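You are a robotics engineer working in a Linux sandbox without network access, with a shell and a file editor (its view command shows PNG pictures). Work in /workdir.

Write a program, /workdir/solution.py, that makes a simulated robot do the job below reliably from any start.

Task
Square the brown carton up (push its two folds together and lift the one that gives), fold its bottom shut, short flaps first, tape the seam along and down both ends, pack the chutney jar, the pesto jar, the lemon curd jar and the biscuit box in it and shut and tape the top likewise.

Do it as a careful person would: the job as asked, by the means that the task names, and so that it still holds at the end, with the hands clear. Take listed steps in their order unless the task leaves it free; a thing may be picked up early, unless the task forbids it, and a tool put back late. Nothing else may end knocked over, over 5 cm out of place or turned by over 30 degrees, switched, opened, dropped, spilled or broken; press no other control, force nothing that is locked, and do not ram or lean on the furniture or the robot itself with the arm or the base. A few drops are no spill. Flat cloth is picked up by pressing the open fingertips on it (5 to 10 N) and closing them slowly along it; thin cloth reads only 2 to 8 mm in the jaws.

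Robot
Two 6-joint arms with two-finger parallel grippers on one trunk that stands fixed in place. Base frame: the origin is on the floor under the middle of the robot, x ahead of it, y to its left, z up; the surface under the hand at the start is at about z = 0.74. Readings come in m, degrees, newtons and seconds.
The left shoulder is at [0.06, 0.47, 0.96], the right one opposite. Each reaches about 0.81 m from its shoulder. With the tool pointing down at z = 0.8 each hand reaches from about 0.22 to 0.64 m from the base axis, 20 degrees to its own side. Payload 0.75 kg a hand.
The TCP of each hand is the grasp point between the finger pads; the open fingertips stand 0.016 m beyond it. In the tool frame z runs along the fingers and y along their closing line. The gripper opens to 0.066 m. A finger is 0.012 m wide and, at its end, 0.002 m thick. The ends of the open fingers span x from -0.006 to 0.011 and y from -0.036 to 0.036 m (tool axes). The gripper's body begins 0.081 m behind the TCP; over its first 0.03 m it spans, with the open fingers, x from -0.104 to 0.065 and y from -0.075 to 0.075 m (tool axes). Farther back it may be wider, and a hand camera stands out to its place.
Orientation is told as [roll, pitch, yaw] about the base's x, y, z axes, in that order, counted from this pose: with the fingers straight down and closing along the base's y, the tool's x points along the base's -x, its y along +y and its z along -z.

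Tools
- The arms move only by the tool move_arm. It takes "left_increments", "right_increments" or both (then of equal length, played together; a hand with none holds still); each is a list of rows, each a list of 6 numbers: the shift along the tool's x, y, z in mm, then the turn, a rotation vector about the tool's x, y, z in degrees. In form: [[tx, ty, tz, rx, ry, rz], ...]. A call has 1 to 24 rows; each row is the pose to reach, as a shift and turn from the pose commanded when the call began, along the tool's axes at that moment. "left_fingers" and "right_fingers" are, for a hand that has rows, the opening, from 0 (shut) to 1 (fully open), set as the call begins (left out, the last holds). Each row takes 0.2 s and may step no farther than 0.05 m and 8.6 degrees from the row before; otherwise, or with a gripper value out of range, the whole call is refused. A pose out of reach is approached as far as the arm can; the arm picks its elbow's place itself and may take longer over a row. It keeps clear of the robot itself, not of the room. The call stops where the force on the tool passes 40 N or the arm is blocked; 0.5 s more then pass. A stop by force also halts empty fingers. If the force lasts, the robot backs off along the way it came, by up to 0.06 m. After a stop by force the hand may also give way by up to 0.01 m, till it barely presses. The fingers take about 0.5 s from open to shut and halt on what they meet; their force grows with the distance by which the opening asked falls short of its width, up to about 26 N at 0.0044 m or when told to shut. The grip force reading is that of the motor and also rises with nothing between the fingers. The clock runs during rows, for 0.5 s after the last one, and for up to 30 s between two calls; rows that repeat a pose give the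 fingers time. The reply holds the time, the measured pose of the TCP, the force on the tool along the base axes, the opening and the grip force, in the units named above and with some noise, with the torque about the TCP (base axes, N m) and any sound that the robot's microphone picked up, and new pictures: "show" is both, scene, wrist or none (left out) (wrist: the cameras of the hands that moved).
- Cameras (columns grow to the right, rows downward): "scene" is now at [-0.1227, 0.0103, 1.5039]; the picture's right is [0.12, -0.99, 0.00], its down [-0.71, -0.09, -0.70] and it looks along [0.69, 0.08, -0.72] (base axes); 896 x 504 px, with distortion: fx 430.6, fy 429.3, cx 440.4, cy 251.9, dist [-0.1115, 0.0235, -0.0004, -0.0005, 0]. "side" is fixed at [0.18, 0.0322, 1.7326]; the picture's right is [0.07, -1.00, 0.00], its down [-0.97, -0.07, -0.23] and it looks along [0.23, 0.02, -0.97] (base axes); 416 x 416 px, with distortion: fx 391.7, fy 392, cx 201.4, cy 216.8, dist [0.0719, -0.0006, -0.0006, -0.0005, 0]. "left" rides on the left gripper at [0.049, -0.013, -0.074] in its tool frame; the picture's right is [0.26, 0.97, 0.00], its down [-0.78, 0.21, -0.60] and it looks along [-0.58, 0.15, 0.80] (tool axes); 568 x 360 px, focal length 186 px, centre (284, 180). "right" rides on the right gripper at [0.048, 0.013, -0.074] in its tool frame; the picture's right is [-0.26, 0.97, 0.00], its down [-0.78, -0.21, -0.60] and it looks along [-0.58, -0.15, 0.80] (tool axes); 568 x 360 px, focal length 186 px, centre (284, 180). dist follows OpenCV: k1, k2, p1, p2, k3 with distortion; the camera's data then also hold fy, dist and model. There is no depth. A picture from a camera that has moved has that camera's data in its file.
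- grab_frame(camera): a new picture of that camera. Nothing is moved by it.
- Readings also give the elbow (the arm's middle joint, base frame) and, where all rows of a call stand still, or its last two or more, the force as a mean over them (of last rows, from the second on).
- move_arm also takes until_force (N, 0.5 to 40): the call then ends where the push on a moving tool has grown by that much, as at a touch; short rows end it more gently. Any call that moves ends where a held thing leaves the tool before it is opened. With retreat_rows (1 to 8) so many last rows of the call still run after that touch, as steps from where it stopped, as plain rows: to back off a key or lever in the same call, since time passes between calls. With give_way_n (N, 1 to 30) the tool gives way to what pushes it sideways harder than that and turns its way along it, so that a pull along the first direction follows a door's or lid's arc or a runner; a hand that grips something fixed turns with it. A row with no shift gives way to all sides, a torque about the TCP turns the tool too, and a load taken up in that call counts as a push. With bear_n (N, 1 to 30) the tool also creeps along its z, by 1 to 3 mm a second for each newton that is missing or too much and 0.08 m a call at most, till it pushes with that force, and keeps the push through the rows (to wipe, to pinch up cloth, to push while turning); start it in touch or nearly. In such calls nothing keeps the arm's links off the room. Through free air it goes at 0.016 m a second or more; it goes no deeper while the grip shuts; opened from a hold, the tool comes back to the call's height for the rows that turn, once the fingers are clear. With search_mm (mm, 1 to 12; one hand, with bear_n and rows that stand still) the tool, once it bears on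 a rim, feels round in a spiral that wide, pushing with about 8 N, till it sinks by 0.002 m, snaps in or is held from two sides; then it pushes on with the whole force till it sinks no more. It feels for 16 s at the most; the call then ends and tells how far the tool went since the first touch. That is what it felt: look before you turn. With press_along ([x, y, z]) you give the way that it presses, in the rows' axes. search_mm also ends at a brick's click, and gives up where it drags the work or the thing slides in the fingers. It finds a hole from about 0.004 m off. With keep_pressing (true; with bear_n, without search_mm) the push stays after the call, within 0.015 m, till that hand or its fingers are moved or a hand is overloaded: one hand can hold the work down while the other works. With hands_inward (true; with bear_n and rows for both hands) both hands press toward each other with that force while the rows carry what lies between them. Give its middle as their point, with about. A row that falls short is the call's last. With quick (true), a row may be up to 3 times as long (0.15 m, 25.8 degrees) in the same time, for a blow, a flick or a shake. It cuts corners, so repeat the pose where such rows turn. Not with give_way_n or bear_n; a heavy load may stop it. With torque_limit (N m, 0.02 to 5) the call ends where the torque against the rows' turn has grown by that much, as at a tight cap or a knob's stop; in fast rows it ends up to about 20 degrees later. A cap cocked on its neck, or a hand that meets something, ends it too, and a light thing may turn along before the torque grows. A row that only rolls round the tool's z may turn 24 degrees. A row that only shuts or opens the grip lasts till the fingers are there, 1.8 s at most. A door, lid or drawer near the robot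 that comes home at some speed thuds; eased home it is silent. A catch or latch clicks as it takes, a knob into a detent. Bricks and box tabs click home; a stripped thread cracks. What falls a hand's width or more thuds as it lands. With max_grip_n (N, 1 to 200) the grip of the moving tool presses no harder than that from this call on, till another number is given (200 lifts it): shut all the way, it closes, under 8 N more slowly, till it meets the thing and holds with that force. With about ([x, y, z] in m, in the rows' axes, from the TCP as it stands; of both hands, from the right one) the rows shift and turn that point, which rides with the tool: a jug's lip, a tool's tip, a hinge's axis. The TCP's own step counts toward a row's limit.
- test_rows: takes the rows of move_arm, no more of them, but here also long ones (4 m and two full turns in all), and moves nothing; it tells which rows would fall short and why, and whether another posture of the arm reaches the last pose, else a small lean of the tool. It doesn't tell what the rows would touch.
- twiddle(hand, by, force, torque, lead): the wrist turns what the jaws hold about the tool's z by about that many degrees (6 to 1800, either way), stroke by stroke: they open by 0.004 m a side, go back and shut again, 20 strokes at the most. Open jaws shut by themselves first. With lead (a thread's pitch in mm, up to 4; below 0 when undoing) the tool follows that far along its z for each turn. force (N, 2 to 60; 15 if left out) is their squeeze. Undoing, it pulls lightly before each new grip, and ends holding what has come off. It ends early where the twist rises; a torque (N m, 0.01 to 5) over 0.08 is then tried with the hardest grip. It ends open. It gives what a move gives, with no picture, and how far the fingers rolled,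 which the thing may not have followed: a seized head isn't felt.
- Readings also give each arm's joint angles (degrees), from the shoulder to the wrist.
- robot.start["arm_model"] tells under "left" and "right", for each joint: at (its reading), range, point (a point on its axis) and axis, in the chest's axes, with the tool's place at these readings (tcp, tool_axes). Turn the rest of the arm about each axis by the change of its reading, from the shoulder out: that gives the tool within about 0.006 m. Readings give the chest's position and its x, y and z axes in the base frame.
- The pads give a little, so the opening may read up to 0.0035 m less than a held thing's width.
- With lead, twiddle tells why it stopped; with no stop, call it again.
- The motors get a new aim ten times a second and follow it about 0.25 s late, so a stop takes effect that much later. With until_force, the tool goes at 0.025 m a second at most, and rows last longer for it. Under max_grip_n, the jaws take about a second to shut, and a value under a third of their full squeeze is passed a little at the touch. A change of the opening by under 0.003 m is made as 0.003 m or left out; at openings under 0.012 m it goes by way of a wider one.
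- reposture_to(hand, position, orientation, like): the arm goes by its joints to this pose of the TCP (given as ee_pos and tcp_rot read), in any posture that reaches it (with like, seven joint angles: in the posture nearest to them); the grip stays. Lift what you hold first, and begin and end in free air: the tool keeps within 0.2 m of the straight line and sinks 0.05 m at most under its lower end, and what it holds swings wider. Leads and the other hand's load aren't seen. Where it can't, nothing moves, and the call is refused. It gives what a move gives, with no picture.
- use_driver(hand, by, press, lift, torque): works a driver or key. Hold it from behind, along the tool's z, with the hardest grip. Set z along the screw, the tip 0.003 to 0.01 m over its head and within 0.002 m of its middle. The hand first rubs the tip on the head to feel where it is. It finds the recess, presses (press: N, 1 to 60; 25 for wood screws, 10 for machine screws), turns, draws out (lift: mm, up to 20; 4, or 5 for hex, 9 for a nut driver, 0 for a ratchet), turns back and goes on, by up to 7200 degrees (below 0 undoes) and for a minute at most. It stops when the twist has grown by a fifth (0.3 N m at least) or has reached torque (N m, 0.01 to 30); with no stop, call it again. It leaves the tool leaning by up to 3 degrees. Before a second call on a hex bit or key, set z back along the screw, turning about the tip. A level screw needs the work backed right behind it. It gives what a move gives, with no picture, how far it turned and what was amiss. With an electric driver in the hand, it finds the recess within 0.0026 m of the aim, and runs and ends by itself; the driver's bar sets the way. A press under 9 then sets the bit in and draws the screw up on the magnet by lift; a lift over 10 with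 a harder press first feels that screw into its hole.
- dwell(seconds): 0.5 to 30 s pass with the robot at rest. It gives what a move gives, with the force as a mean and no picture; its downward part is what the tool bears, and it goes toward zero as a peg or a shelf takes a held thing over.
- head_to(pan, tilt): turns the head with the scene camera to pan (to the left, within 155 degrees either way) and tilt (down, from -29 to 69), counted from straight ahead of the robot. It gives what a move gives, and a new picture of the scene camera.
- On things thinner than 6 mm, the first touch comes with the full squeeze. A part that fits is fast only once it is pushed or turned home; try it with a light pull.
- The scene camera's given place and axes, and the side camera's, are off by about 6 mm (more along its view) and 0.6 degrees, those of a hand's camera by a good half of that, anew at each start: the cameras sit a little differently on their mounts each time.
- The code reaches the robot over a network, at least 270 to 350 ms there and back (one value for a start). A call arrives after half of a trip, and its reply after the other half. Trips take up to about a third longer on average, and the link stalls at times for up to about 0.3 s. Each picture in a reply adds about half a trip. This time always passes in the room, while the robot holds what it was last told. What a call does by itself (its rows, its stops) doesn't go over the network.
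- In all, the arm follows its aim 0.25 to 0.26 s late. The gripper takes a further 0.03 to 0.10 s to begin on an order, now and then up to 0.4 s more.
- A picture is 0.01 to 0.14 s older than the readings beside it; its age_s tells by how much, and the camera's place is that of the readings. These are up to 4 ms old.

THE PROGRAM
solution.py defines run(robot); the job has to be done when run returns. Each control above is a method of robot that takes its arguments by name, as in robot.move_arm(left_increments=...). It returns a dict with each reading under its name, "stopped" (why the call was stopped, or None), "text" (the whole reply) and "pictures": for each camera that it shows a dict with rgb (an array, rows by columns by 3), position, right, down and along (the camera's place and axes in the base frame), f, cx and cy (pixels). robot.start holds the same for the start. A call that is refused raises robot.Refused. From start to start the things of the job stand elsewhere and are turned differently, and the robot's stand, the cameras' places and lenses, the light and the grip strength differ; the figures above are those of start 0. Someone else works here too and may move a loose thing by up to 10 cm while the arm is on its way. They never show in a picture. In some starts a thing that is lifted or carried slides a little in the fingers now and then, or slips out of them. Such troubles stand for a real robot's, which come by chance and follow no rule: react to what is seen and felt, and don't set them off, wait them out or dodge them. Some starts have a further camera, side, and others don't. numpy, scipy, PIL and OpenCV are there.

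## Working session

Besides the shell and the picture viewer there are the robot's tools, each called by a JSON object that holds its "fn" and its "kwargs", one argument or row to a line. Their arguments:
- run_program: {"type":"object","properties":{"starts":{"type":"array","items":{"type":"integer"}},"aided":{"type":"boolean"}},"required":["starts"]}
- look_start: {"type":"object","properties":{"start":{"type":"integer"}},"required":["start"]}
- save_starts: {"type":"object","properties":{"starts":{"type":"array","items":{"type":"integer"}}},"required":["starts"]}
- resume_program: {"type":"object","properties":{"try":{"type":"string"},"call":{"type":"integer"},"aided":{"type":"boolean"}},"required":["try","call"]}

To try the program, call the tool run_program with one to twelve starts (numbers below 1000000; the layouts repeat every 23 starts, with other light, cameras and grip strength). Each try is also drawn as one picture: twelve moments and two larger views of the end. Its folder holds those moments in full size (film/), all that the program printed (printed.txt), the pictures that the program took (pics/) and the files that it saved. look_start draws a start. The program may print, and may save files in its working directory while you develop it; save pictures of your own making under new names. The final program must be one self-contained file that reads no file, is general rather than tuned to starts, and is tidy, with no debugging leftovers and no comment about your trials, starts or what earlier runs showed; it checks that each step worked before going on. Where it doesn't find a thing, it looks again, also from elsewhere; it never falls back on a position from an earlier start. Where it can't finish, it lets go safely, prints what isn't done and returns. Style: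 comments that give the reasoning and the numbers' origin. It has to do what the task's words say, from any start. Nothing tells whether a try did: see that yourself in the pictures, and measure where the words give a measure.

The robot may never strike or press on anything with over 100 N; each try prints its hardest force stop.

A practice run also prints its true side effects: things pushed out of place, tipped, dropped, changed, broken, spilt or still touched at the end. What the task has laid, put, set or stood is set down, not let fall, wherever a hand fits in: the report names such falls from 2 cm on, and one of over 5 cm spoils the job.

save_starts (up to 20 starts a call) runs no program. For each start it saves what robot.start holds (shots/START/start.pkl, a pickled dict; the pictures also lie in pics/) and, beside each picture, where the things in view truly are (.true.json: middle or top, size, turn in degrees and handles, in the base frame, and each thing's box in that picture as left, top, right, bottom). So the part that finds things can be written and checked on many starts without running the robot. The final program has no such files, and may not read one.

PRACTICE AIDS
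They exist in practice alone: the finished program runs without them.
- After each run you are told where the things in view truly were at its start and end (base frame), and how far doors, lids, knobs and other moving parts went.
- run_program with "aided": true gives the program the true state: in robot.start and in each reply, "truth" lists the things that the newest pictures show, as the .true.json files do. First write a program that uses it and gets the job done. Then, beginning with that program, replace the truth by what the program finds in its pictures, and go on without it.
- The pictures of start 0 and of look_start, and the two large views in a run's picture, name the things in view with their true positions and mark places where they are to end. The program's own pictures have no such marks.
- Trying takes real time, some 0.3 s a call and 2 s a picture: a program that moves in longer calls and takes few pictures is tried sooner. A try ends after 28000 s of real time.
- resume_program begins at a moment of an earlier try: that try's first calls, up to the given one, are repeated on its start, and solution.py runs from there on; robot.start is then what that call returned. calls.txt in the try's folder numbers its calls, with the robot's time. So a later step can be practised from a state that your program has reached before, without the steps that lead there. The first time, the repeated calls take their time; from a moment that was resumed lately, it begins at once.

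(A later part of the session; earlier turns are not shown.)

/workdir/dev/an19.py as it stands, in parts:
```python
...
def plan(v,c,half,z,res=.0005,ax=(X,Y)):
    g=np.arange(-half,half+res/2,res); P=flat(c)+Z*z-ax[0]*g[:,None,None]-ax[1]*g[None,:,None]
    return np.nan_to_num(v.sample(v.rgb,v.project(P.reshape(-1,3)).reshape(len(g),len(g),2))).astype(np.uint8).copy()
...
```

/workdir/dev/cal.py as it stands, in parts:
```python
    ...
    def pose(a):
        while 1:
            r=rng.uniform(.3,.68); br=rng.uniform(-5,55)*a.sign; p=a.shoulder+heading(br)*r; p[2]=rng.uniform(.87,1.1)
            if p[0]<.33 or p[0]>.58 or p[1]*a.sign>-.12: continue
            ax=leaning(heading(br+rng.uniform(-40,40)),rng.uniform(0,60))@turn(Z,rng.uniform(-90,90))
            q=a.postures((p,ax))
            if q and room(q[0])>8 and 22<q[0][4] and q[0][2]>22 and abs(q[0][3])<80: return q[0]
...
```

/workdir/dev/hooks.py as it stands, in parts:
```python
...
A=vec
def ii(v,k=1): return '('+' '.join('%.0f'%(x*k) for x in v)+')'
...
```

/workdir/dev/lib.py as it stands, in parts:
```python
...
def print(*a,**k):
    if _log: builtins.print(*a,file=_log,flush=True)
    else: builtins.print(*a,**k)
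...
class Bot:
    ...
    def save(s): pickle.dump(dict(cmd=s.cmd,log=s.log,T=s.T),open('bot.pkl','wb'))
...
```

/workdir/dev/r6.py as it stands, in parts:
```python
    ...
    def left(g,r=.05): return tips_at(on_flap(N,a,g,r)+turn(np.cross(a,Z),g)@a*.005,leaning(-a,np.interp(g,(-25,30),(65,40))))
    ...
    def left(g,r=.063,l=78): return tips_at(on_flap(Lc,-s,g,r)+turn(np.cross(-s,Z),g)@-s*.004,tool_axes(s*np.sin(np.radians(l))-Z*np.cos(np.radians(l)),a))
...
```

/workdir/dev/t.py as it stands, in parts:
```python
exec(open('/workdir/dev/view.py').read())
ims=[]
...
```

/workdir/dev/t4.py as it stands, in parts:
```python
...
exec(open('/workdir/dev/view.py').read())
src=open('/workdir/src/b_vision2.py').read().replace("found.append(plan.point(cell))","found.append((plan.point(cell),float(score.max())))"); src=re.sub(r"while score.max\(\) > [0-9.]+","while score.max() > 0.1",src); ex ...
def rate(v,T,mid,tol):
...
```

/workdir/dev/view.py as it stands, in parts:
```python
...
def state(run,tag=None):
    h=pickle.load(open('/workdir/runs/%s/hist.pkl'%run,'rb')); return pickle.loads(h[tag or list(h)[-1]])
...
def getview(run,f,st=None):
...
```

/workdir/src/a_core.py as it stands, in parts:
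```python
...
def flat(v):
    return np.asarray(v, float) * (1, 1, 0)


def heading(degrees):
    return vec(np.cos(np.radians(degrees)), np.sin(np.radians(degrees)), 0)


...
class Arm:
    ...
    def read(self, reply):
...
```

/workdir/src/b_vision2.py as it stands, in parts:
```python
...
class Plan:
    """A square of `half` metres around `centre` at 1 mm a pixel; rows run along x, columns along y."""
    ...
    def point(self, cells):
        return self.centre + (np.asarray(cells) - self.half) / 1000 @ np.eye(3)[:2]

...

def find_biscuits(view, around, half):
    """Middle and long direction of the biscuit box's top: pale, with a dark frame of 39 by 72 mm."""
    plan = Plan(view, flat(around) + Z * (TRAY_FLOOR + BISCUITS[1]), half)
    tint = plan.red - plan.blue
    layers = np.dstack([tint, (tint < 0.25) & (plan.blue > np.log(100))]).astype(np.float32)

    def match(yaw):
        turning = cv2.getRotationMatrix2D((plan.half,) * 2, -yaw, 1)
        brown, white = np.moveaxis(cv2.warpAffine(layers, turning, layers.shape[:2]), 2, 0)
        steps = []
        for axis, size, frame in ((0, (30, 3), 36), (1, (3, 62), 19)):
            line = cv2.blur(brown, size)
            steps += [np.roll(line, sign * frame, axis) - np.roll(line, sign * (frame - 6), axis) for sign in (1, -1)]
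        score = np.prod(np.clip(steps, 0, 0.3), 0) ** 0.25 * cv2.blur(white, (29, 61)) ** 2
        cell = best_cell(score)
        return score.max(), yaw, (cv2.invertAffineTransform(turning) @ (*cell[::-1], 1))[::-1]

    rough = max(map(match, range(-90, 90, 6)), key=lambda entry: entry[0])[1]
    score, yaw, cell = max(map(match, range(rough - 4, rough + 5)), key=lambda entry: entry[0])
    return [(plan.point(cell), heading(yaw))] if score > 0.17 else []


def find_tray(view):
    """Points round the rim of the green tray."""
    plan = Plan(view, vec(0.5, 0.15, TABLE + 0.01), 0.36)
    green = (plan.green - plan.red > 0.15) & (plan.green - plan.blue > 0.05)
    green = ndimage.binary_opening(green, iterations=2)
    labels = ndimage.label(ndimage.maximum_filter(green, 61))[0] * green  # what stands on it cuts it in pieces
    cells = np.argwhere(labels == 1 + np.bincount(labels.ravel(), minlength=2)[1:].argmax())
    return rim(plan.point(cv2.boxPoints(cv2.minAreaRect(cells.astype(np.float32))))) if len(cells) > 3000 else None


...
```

```bash
cd /workdir; cat dev/view.py; cat dev/pic.py; cat L TR; ls runs | tail -30
```

```text
"""exec'd: getview(run, file) with that run's calibration"""
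exec(open('/workdir/dev/dry.py').read())
import json
_v=open('/workdir/dev/vis.py').read(); exec(_v[_v.index('def loadpic'):_v.index('def true_carton')]); exec(_v[_v.index('def draw'):_v.index('def campose')])
MOUNT={'left':(A(.049,-.013,-.074),np.column_stack([(.26,.97,0),(-.78,.21,-.6),(-.58,.15,.8)])),'right':(A(.048,.013,-.074),np.column_stack([(-.26,.97,0),(-.78,-.21,-.6),(-.58,-.15,.8)]))}
def state(run,tag=None):
    h=pickle.load(open('/workdir/runs/%s/hist.pkl'%run,'rb')); return pickle.loads(h[tag or list(h)[-1]])
def picfile(run,n):
    d='/workdir/runs/'+run
    ns=[int(l.split()[0]) for l in open(d+'/calls.txt') if re.match(r'\s*\d+',l) and ('grab_frame' in l or 'head_to' in l)]
    fs=[f for f in sorted(glob.glob(d+'/pics/*.png'),key=lambda f:int(os.path.basename(f).split('_')[0])) if not os.path.basename(f).startswith('000')]
    return min(zip(ns[::-1],fs[::-1]),key=lambda p:abs(p[0]-n-.4))[1]
def getview(run,f,st=None):
    st=st or state(run)
    if isinstance(f,int): f=picfile(run,f)
    elif '/' not in f: f='/workdir/runs/%s/pics/%s.png'%(run,f)
    cam=f[:-4].split('_')[-1]; pic=loadpic(f); arm=None
    if cam!='scene':
        arm=Arm(cam); m,M=MOUNT[cam]; R=Rotation.from_matrix(np.column_stack([pic['right'],pic['down'],pic['along']])@np.linalg.inv(M)).as_matrix()
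        arm.told=A(*pic['position'])-R@m,R; q=arm.postures(arm.told); arm.told_joints=q[0] if q else arm.postures(arm.within_reach(arm.told))[0]
        arm.offsets=st['errors'][cam][6:]; arm.pose=arm.corrected(arm.told,arm.told_joints,arm.offsets)
    v=View(pic,cam,arm); v.pose=v.corrected(st['errors'][cam]); return v
"""pic.py RUN:call[:cam] ... -> v/m.png ; env CROP, SC, COLS. Picture of that call (log numbering)."""
import sys,glob,os,re,json
from PIL import Image,ImageDraw
crop=tuple(map(int,os.environ.get('CROP','280,130,620,400').split(','))); sc=float(os.environ.get('SC',1.5)); cols=int(os.environ.get('COLS',3))
ims=[]
for a in sys.argv[1:]:
    run,ns=a.split(':'); d='/workdir/runs/'+run
    calls=[l for l in open(d+'/calls.txt') if re.match(r'\s*\d+',l)]
    ns_=[int(l.split()[0]) for l in calls if 'grab_frame' in l or 'head_to' in l]
    fs=[f for f in sorted(glob.glob(d+'/pics/*.png'),key=lambda f:int(os.path.basename(f).split('_')[0])) if not os.path.basename(f).startswith('000')]
    pics=list(zip(ns_[::-1],fs[::-1]))
    for n in map(int,ns.split(',')):
        t,f=min(pics,key=lambda p:abs(p[0]-n-.4))
        im=Image.open(f).convert('RGB'); k=sc
        if 'scene' in f: im=im.crop(crop)
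        else: k=sc*(crop[2]-crop[0])/im.width
        im=im.resize((int(im.width*k),int(im.height*k)),Image.LANCZOS); ImageDraw.Draw(im).text((3,3),'%s #%d %s'%(run,n,os.path.basename(f)[:-4]),fill=(0,0,255)); ims.append(im)
w=max(i.width for i in ims);h=max(i.height for i in ims)
W=Image.new('RGB',(w*min(cols,len(ims)),h*((len(ims)+cols-1)//cols)))
for k,i in enumerate(ims): W.paste(i,(k%cols*w,k//cols*h))
W.save('/workdir/v/m.png'); print(W.size)
#!/bin/bash
# L [run-prefix] [grep pattern]
r=${1:-$(ls /workdir/runs | sort | tail -1 | cut -c1-3)}
for d in /workdir/runs/$r*/; do echo "---- $(basename $d)"; grep -E -- "${2:-.}" $d/log.txt | tail -${N:-200} | cut -c1-${W:-190}; done; date +%H:%M
#!/bin/bash
# TR run from to : trace lines joined with their truth
awk -v a=$2 -v b=$3 '/^[0-9]/{on=($1>=a&&$1<=b); if(on) printf "\n%s",$0; next} on{sub(/^ +/," "); printf "%s",$0} END{print ""}' /workdir/runs/$1/trace.txt | sed -E "s/ q5 [-0-9]+//g; s/ g(0\.[0-9]|6[56]\.[0-9])//g; ${SED:-}" | cut -c1-${W:-230}
095_start0
096_start0
097_start0
098_start0
098_start14
098_start5
099_start0
099_start11
099_start16
099_start21
099_start22
099_start5
100_start0
100_start11
100_start16
100_start21
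100_start3
100_start5
101_start0
101_start10
101_start11
101_start16
101_start22
101_start5
102_start0
102_start10
102_start22
102_start3
102_start5
102_start7
```

```bash
cd /workdir
./L 102_start7 . | tail -8; ./L 102_start22 . | tail -5; tail -12 runs/102_start7/calls.txt | cut -c1-100; ls runs/102_start7/pics | grep left | tail -12
```

```text
#521 spread_flaps:1737 sh(89) T (360 -43 792) yaw 158 tilt 0 c93 u(-22 -22 -23 -23) | d(0 -1 -1) r(-0 0 -0) c-0 u(-0 -0 -0 -1)
== pack call 521 t 840
#546 put_in:1870 sh(91) T (360 -43 792) yaw 158 tilt 0 c93 u(-22 -22 -23 -23) | d(1 -1 -2) r(-0 0 -0) c-0 u(-0 -1 -0 -1)
#597 put_in:1870 sh(90) T (360 -43 792) yaw 158 tilt 0 c93 u(-22 -22 -23 -23) | d(1 -1 -2) r(-0 0 -0) c-0 u(0 -1 -0 -1)
#646 put_in:1870 sh(90) T (360 -43 792) yaw 158 tilt 0 c93 u(-22 -22 -23 -23) | d(1 -1 -2) r(-0 0 -0) c-0 u(-0 -1 -0 -2)
FAILED 680 Failed('not all things to pack are to be seen') pack:1898 pack_next:1886
#681 dev:2009 failed T (362 -44 792) yaw 158 tilt 0 c93 u(-22 -22 -23 -23)
10:21
#556 put_in:1870 sh(93) T (340 -55 792) yaw 157 tilt 0 c93 u(-22 -22 -23 -22) | d(3 0 -2) r(-0 -0 0) c-0 u(0 -0 -0 -1)
#607 put_in:1870 sh(94) T (340 -55 792) yaw 157 tilt 0 c93 u(-22 -22 -23 -22) | d(4 -0 -3) r(-0 -0 0) c-0 u(0 -0 -0 -1)
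FAILED 643 Failed('not all things to pack are to be seen') pack:1898 pack_next:1886
#644 dev:2009 failed T (340 -55 792) yaw 157 tilt 0 c93 u(-22 -22 -23 -22)
10:21
671 1065.7 s move_arm
672 1066.0 s grab_frame
673 1069.4 s move_arm
674 1069.8 s grab_frame
675 1073.3 s move_arm
676 1073.6 s grab_frame
677 1076.5 s move_arm
678 1076.9 s grab_frame
679 1080.5 s move_arm
680 1080.8 s grab_frame
681 1082.0 s grab_frame
682 1085.4 s head_to
699_left.json
699_left.png
701_left.json
701_left.png
703_left.json
703_left.png
705_left.json
705_left.png
707_left.json
707_left.png
709_left.json
709_left.png
```

```bash
cd /workdir && CROP=0,0,400,250 SC=1.2 COLS=3 python3 dev/pic.py 102_start7:670,674,678 102_start22:633,637,641
```

```text
(1440, 608)
```

View /workdir/v/m.png

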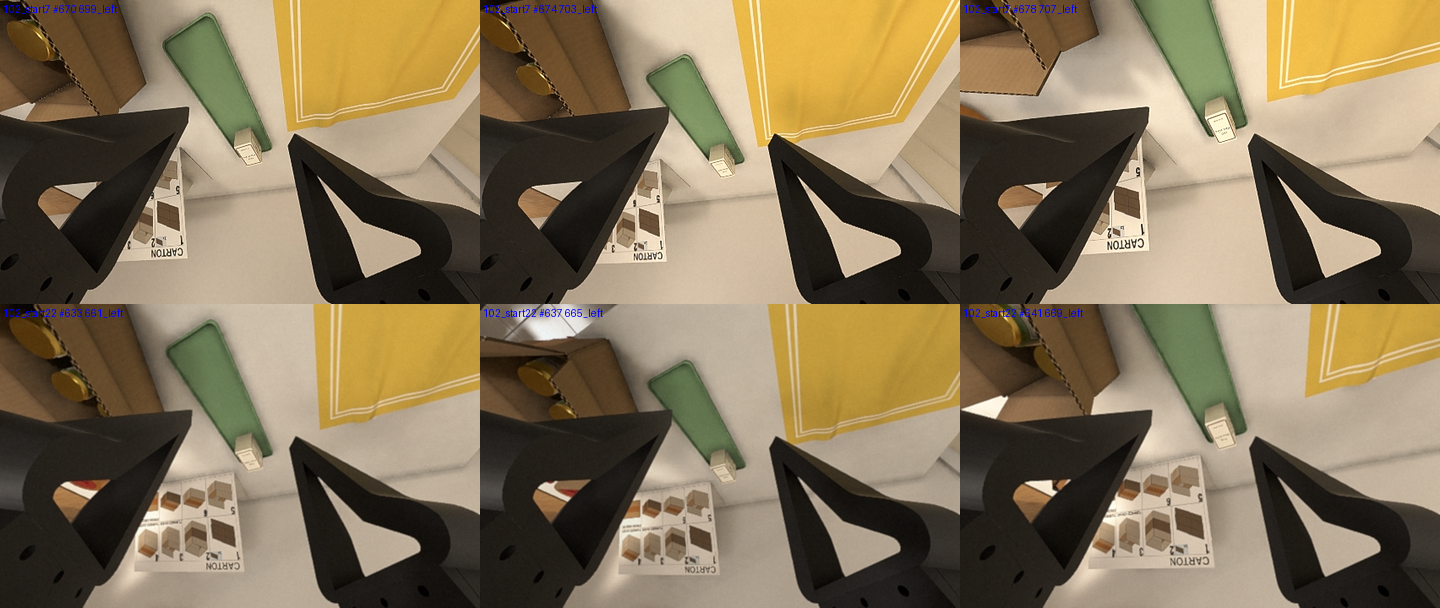

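```bash
cd /workdir && cat dev/dry.py && cat dev/t1.py && cat > dev/t5.py <<'E'
exec(open('/workdir/dev/view.py').read())
src=open('/workdir/src/b_vision2.py').read(); s=src[src.index('def find_biscuits'):src.index('def find_tray')].replace('return [(plan.point(cell), heading(yaw))] if score > 0.17 else []','return score,plan.point(cell),yaw').replace('find_biscuits','fb'); exec(s)
for run in ('102_start7','102_start22','102_start0'):
    st=state(run); T=st['T']; b=[t for n,t in T.items() if 'biscuit' in n][0]; c=A(*b['centre']); print(run,c,b['yaw'])
    fs=[f for f in sorted(glob.glob('/workdir/runs/%s/pics/*left.png'%run)) if int(os.path.basename(f)[:3])>500]
    for f in fs:
        v=getview(run,f,st); sc,p,y=fb(v,st['own']['tray'].mean(0),.27)
        print('  ',os.path.basename(f),'dist %.0f'%(1000*np.linalg.norm(v.pose[0]-c)),'score %.3f'%sc,ii(p-c,1000),y)
E
python3 dev/t5.py
```

```text
"""dry.py LAYOUT step,step,... : play steps offline with perfect tracking and perfect guesses"""
import glob,os,sys
for f in sorted(glob.glob('/workdir/src/*.py')): exec(compile(open(f).read(),f,'exec'))
exec(open('/workdir/dev/hooks.py').read())
from scipy.spatial import cKDTree
np.set_printoptions(precision=3,suppress=True,linewidth=200)
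def jp(q): return ' '.join('%4.0f'%x for x in q) if q is not None else 'none'
def _box(x,y,z,d=.012):
    g=[np.linspace(a,b,int(abs(b-a)/d)+2) for a,b in(x,y,z)]; P=np.stack(np.meshgrid(*g,indexing='ij'),-1).reshape(-1,3)
    return P[np.any([np.isclose(P[:,i],e) for i,r in enumerate((x,y,z)) for e in r],0)]
def handpts(arm): return np.vstack([_box((-.023,.023),(-.075,.075),(-.111,-.081)),_box((-.104,-.04),(-.022,.022),(-.13,-.085)),_box((.037,.065),(.013*arm.sign-.013,.013*arm.sign+.013),(-.088,-.06)),_box((-.035,.035),(-.035,.035),(-.22,-.111))])
def fingerpts(g):
    P=[]
    for z in np.linspace(.016,-.081,12):
        t=(.016-z)/.075; w=.002+.03*min(t*1.2,1); x=.006+.014*min(t,1)
        P+=[(i,sg*(g/2+j),z) for sg in(1,-1) for i in(-x,0,x) for j in np.linspace(0,w,4)]
    return np.array(P)
def gunpts():
    P=[(e,n,z) for e in np.linspace(-.153,-.033,12) for n in(-.03,-.006) for z in(-.012,.012)]
    P+=[(.04+.051*np.cos(t),.0115+.051*np.sin(t),z) for t in np.linspace(0,6.28,24) for z in(-.025,0,.025)]
    return (np.array(P)-(.141,-.0505,0))@GUN_AXES.T+ROLLER
def boxd(P,B):
    m,ax,h=B; d=np.abs(np.einsum('bij,nbj->nbi',ax,P[:,None]-m))-h
    return (np.linalg.norm(np.maximum(d,0),axis=2)+np.minimum(d.max(2),0)).min()
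VERBOSE=False
class FakeBody(_Body):
    def __init__(s,job):
        s.job=job; s.left,s.right=s.arms=Arm('left'),Arm('right'); s.T={}; s.heard=[]; s.n=0; s.time=0; s.tr={a:[] for a in s.arms}; s.open={a:.066 for a in s.arms}; s.HP={a:handpts(a) for a in s.arms}
        for a in s.arms:
            a.joints=a.told_joints=PARKED; a.told=a.pose=a.chain(a.joints)[2]; a.gap=.0035; a.force=np.zeros(3); a.take_stock()
            def aim(pose,fade=True,a=a,f=Arm.aim):
                q0=a.goal_joints; r=f(a,pose,fade); s.tr[a].append((a.goal_joints,np.abs(a.goal_joints-q0).max())); return r
            a.aim=aim
    def reposture(s,a,q): a.joints=a.told_joints=q; a.told=a.pose=a.chain(q)[2]; a.take_stock(); a.lost=False
    def send(s,rows,fingers=None,**o):
        for a,f in (fingers or {}).items(): s.open[a]=.066*f; a.gap=.022 if 'gun' in where() else getattr(s,'width',.0035) if f==0 else .066*f
        n=max(len(s.tr[a]) for a in s.arms); cl={a:{} for a in s.arms}; hh=9; s.time+=n*.2+1; s.n+=1; j=s.job; ob=j.obstacles() if where().split(':')[0] not in('take_thing','put_in','bring_nearer') else np.vstack([posts([],0,0)]+[t.posts() for t in sorted([t for t in j.things if t not in j.packed],key=lambda t:np.linalg.norm(t.top-s.left.shoulder))[1:]]); B=j.carton.boards()
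        for i in range(n):
            PP=[]
            for a in s.arms:
                p,R=a.chain(s.tr[a][min(i,len(s.tr[a])-1)][0] if s.tr[a] else a.goal_joints)[2]
                P=p+s.HP[a]@R.T; gun=a.nose[0]>.05
                if gun: P=np.vstack([P,p+gunpts()@R.T])
                PP.append(np.vstack([P,p+fingerpts(s.open[a])@R.T]))
                if s.tr[a]:
                    for k,v in dict(box=boxd(P[::2],B),plat=np.maximum(P[:,0]-.2,P[:,2]-.825).min(),obst=distance(P[::2],ob),table=P[:,2].min()-.74).items(): cl[a][k]=min(v,cl[a].get(k,9))
            hh=min(hh,cKDTree(PP[0]).query(PP[1])[0].min())
        for a in rows:
            a.pose=a.goal; a.joints=a.told_joints=a.goal_joints; a.sent=rows[a][-1]; t=s.tr[a]; s.tr[a]=[]
            if not t: continue
            w=min(room(q) for q,_ in t),min(abs(q[4]) for q,_ in t),max(d for _,d in t),min(np.hypot(*(a.chain(q)[1]-a.shoulder)[:2]) for q,_ in t)
            bad=w[0]<6 or w[1]<20 or w[2]>17 or w[3]<.135 or hh<.012 or min(cl[a].values())<.008
            if (bad or VERBOSE) and len(t)>1: print(where(),a.name[0],jp(a.joints),ii(a.tips,1000),'room %.0f q5 %.0f step %.0f rad %.2f'%w,'hh %.3f'%hh if hh<.03 else '',*['%s %.3f'%kv for kv in cl[a].items() if kv[1]<.02])
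    def call(s,*a,**k): return dict(text='',stopped=None)
    def feel(s,ways,reach,*a,**k): s.move({a:a.shifted(w*reach*.4) for a,w in ways.items()}); return list(ways)
class FakeJob(_Job):
    def __init__(s,layout):
        s.body=FakeBody(s); s.eyes=type('E',(),dict(look=lambda *a:None))(); globals()['find_gun']=lambda *a:s.gun
        s.edge,s.tray,s.gun,fl,s.sq=pickle.load(open('/workdir/v/layouts.pkl','rb'))[layout]; s.carton=lying(*fl); s.packed=[]
        import json; T={}
        for f in glob.glob('/workdir/shots/%d/pics/*.true.json'%layout):
            d=json.load(open(f)); T.update({t['name']:t for t in d['things']})
        s.things=[Thing(flat(t['centre'])+Z*t['foot_top_z'][1],None if 'jar' in n else heading(t['yaw']+90)) for n,t in T.items() if 'jar' in n or 'biscuit' in n]
        globals()['things_in']=lambda job,v,around,half:[t for t in s.things if t not in s.packed and np.abs(t.top-around)[:2].max()<half]
        globals()['check_hold']=globals()['check_shut']=lambda *a:None
    def locate(s,doubt,*hands,guess=None,**k): s.carton=guess or s.carton; return s.carton
    def survey(s): pass
    def seek_gun(s): pass
    def peek(s,*a): pass
    def mark(s,*a): pass
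def play(job,*steps):
    for st in steps:
        try: st(job); print('== %s done t %.0f'%(st.__name__,job.body.time))
        except Failed as e: print('FAILED',e,*['%s:%d'%(f.name,f.lineno) for f in traceback.extract_tb(e.__traceback__)[1:]]); return
exec(open('/workdir/dev/dry.py').read())
for l in map(int,sys.argv[2:]):
    print('######',l); j=FakeJob(l); w=sys.argv[1]
    if 'q' in w: play(j,open_tube,square_up)
    j.carton=standing(j.free_place(0.08, 0.355, -0.07, 0.03),ALONG)
    if 'b' in w: play(j,loosen_short_flaps,fold_flaps,tape_seam)
    j.carton=j.carton.but(upper=90)
    if 'f' in w: play(j,turn_over,spread_flaps)
    j.carton=standing(j.free_place(0.06, 0.34, -0.055, 0.015),ALONG,True).but(upper=-26)
    if 'p' in w: play(j,pack)
    if 't' in w: play(j,fold_flaps,tape_seam)
102_start7 [0.698 0.165 0.774] -82.0
   552_left.png dist 430 score 0.098 (-25 157 30) 27
   554_left.png dist 414 score 0.085 (-2 -4 30) 9
   556_left.png dist 472 score 0.204 (-38 223 30) 48
   558_left.png dist 387 score 0.090 (-2 -3 30) 8
   560_left.png dist 376 score 0.104 (-2 -3 30) 8
   562_left.png dist 469 score 0.071 (-3 -3 30) 7
   565_left.png dist 357 score 0.093 (-63 129 30) 37
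   568_left.png dist 338 score 0.112 (-6 -5 30) 6
   601_left.png dist 431 score 0.098 (-26 160 30) 31
   603_left.png dist 413 score 0.079 (-2 -3 30) 8
   605_left.png dist 473 score 0.201 (-39 224 30) 48
   607_left.png dist 387 score 0.090 (-2 -3 30) 8
   609_left.png dist 375 score 0.106 (-2 -3 30) 8
   611_left.png dist 470 score 0.068 (-3 -3 30) 8
   614_left.png dist 304 score 0.117 (-3 -3 30) 8
   617_left.png dist 275 score 0.105 (-5 -4 30) 7
   650_left.png dist 430 score 0.096 (-25 159 30) 28
   652_left.png dist 412 score 0.088 (-2 -3 30) 8
   654_left.png dist 472 score 0.202 (-39 224 30) 48
   656_left.png dist 388 score 0.085 (-2 -3 30) 8
   658_left.png dist 375 score 0.110 (-2 -3 30) 8
   660_left.png dist 468 score 0.068 (-3 -3 30) 8
   663_left.png dist 243 score 0.158 (-3 -3 30) 8
   666_left.png dist 211 score 0.170 (-3 -3 30) 8
   699_left.png dist 429 score 0.101 (-26 159 30) 29
   701_left.png dist 412 score 0.081 (-2 -3 30) 8
   703_left.png dist 473 score 0.201 (-39 224 30) 48
   705_left.png dist 387 score 0.084 (-3 -3 30) 8
   707_left.png dist 374 score 0.102 (-2 -3 30) 8
   709_left.png dist 469 score 0.090 (-2 -3 30) 7
102_start22 [0.636 0.136 0.774] -87.0
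   510_left.png dist 431 score 0.069 (-24 178 30) -68
   512_left.png dist 412 score 0.050 (-127 -184 30) -23
   514_left.png dist 474 score 0.172 (-27 234 30) 46
   516_left.png dist 389 score 0.056 (-1 220 30) 41
   518_left.png dist 376 score 0.052 (-2 201 30) 55
   520_left.png dist 470 score 0.045 (75 -195 30) -47
   523_left.png dist 348 score 0.064 (-231 -68 30) -45
   526_left.png dist 328 score 0.051 (-220 -54 30) 29
   559_left.png dist 431 score 0.065 (-22 179 30) -66
   561_left.png dist 410 score 0.052 (-125 -186 30) -26
   563_left.png dist 475 score 0.165 (-26 234 30) 46
   565_left.png dist 388 score 0.055 (148 -212 30) -1
   567_left.png dist 374 score 0.059 (-13 223 30) 63
   569_left.png dist 468 score 0.046 (79 -201 30) -65
   572_left.png dist 304 score 0.045 (-0 2 30) 3
   575_left.png dist 275 score 0.065 (-189 -56 30) 30
   610_left.png dist 430 score 0.068 (-25 184 30) -69
   612_left.png dist 412 score 0.050 (107 -202 30) -66
   614_left.png dist 474 score 0.179 (-28 235 30) 46
   616_left.png dist 389 score 0.053 (-3 225 30) 43
   618_left.png dist 375 score 0.055 (-11 212 30) 72
   620_left.png dist 468 score 0.049 (50 -172 30) -44
   623_left.png dist 240 score 0.082 (1 2 30) 3
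   626_left.png dist 210 score 0.090 (-0 2 30) 3
   661_left.png dist 431 score 0.066 (-22 181 30) -66
   663_left.png dist 412 score 0.054 (-129 -182 30) -21
   665_left.png dist 472 score 0.175 (-26 234 30) 46
   667_left.png dist 388 score 0.059 (-0 210 30) 45
   669_left.png dist 376 score 0.060 (-14 213 30) 72
   671_left.png dist 470 score 0.053 (50 -172 30) -42
102_start0 [0.447 0.229 0.774] 81.0
   540_left.png dist 315 score 0.233 (1 5 30) -9
   542_left.png dist 304 score 0.247 (1 4 30) -8
   545_left.png dist 188 score 0.300 (-1 4 30) -10
   548_left.png dist 150 score 0.299 (-1 4 30) -8
   583_left.png dist 313 score 0.069 (139 150 30) 23
   585_left.png dist 304 score 0.091 (338 -151 30) 43
   588_left.png dist 178 score 0.060 (222 -80 30) -79
   591_left.png dist 139 score 0.071 (132 135 30) 18
   622_left.png dist 315 score 0.072 (139 151 30) 24
   624_left.png dist 303 score 0.098 (338 -151 30) 43
   627_left.png dist 179 score 0.055 (251 21 30) 35
   630_left.png dist 153 score 0.056 (248 19 30) 31
   663_left.png dist 314 score 0.070 (139 151 30) 26
   665_left.png dist 304 score 0.092 (338 -150 30) 40
   668_left.png dist 220 score 0.060 (261 -84 30) 77
   671_left.png dist 199 score 0.054 (292 6 30) 10
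   680_left.png dist 199 score 0.091 (108 164 30) 31
   683_left.png dist 160 score 0.100 (87 177 30) -52
```

```bash
cd /workdir && cat > dev/t6.py <<'E'
exec(open('/workdir/dev/view.py').read())
from PIL import Image,ImageDraw
ims=[]
for run,fs in (('102_start7',(554,560,614,663,666)),('102_start22',(512,518,572,623,626)),('102_start0',(540,542,545,548))):
    st=state(run); T=st['T']; b=[t for n,t in T.items() if 'biscuit' in n][0]; c=A(*b['centre'])
    for f in list(fs)+['scene']:
        if f=='scene': v=getview(run,sorted(glob.glob('/workdir/runs/%s/pics/*scene.png'%run))[6],st)
        else: v=getview(run,'%d_left'%f,st)
        p=Plan(v,flat(c)+Z*.804,.12); im=Image.fromarray(np.clip(np.exp(p.log)-6,0,255).astype(np.uint8)); ImageDraw.Draw(im).text((2,2),'%s %s %.0f'%(run[4:],f,1000*np.linalg.norm(v.pose[0]-c)),fill=(0,0,255)); ims.append(im)
W=Image.new('RGB',(241*6,241*3))
for k,i in enumerate(ims): W.paste(i,(k%6*241,k//6*241))
W.save('v/m.png')
E
python3 dev/t6.py
```

```text
(no output)
```

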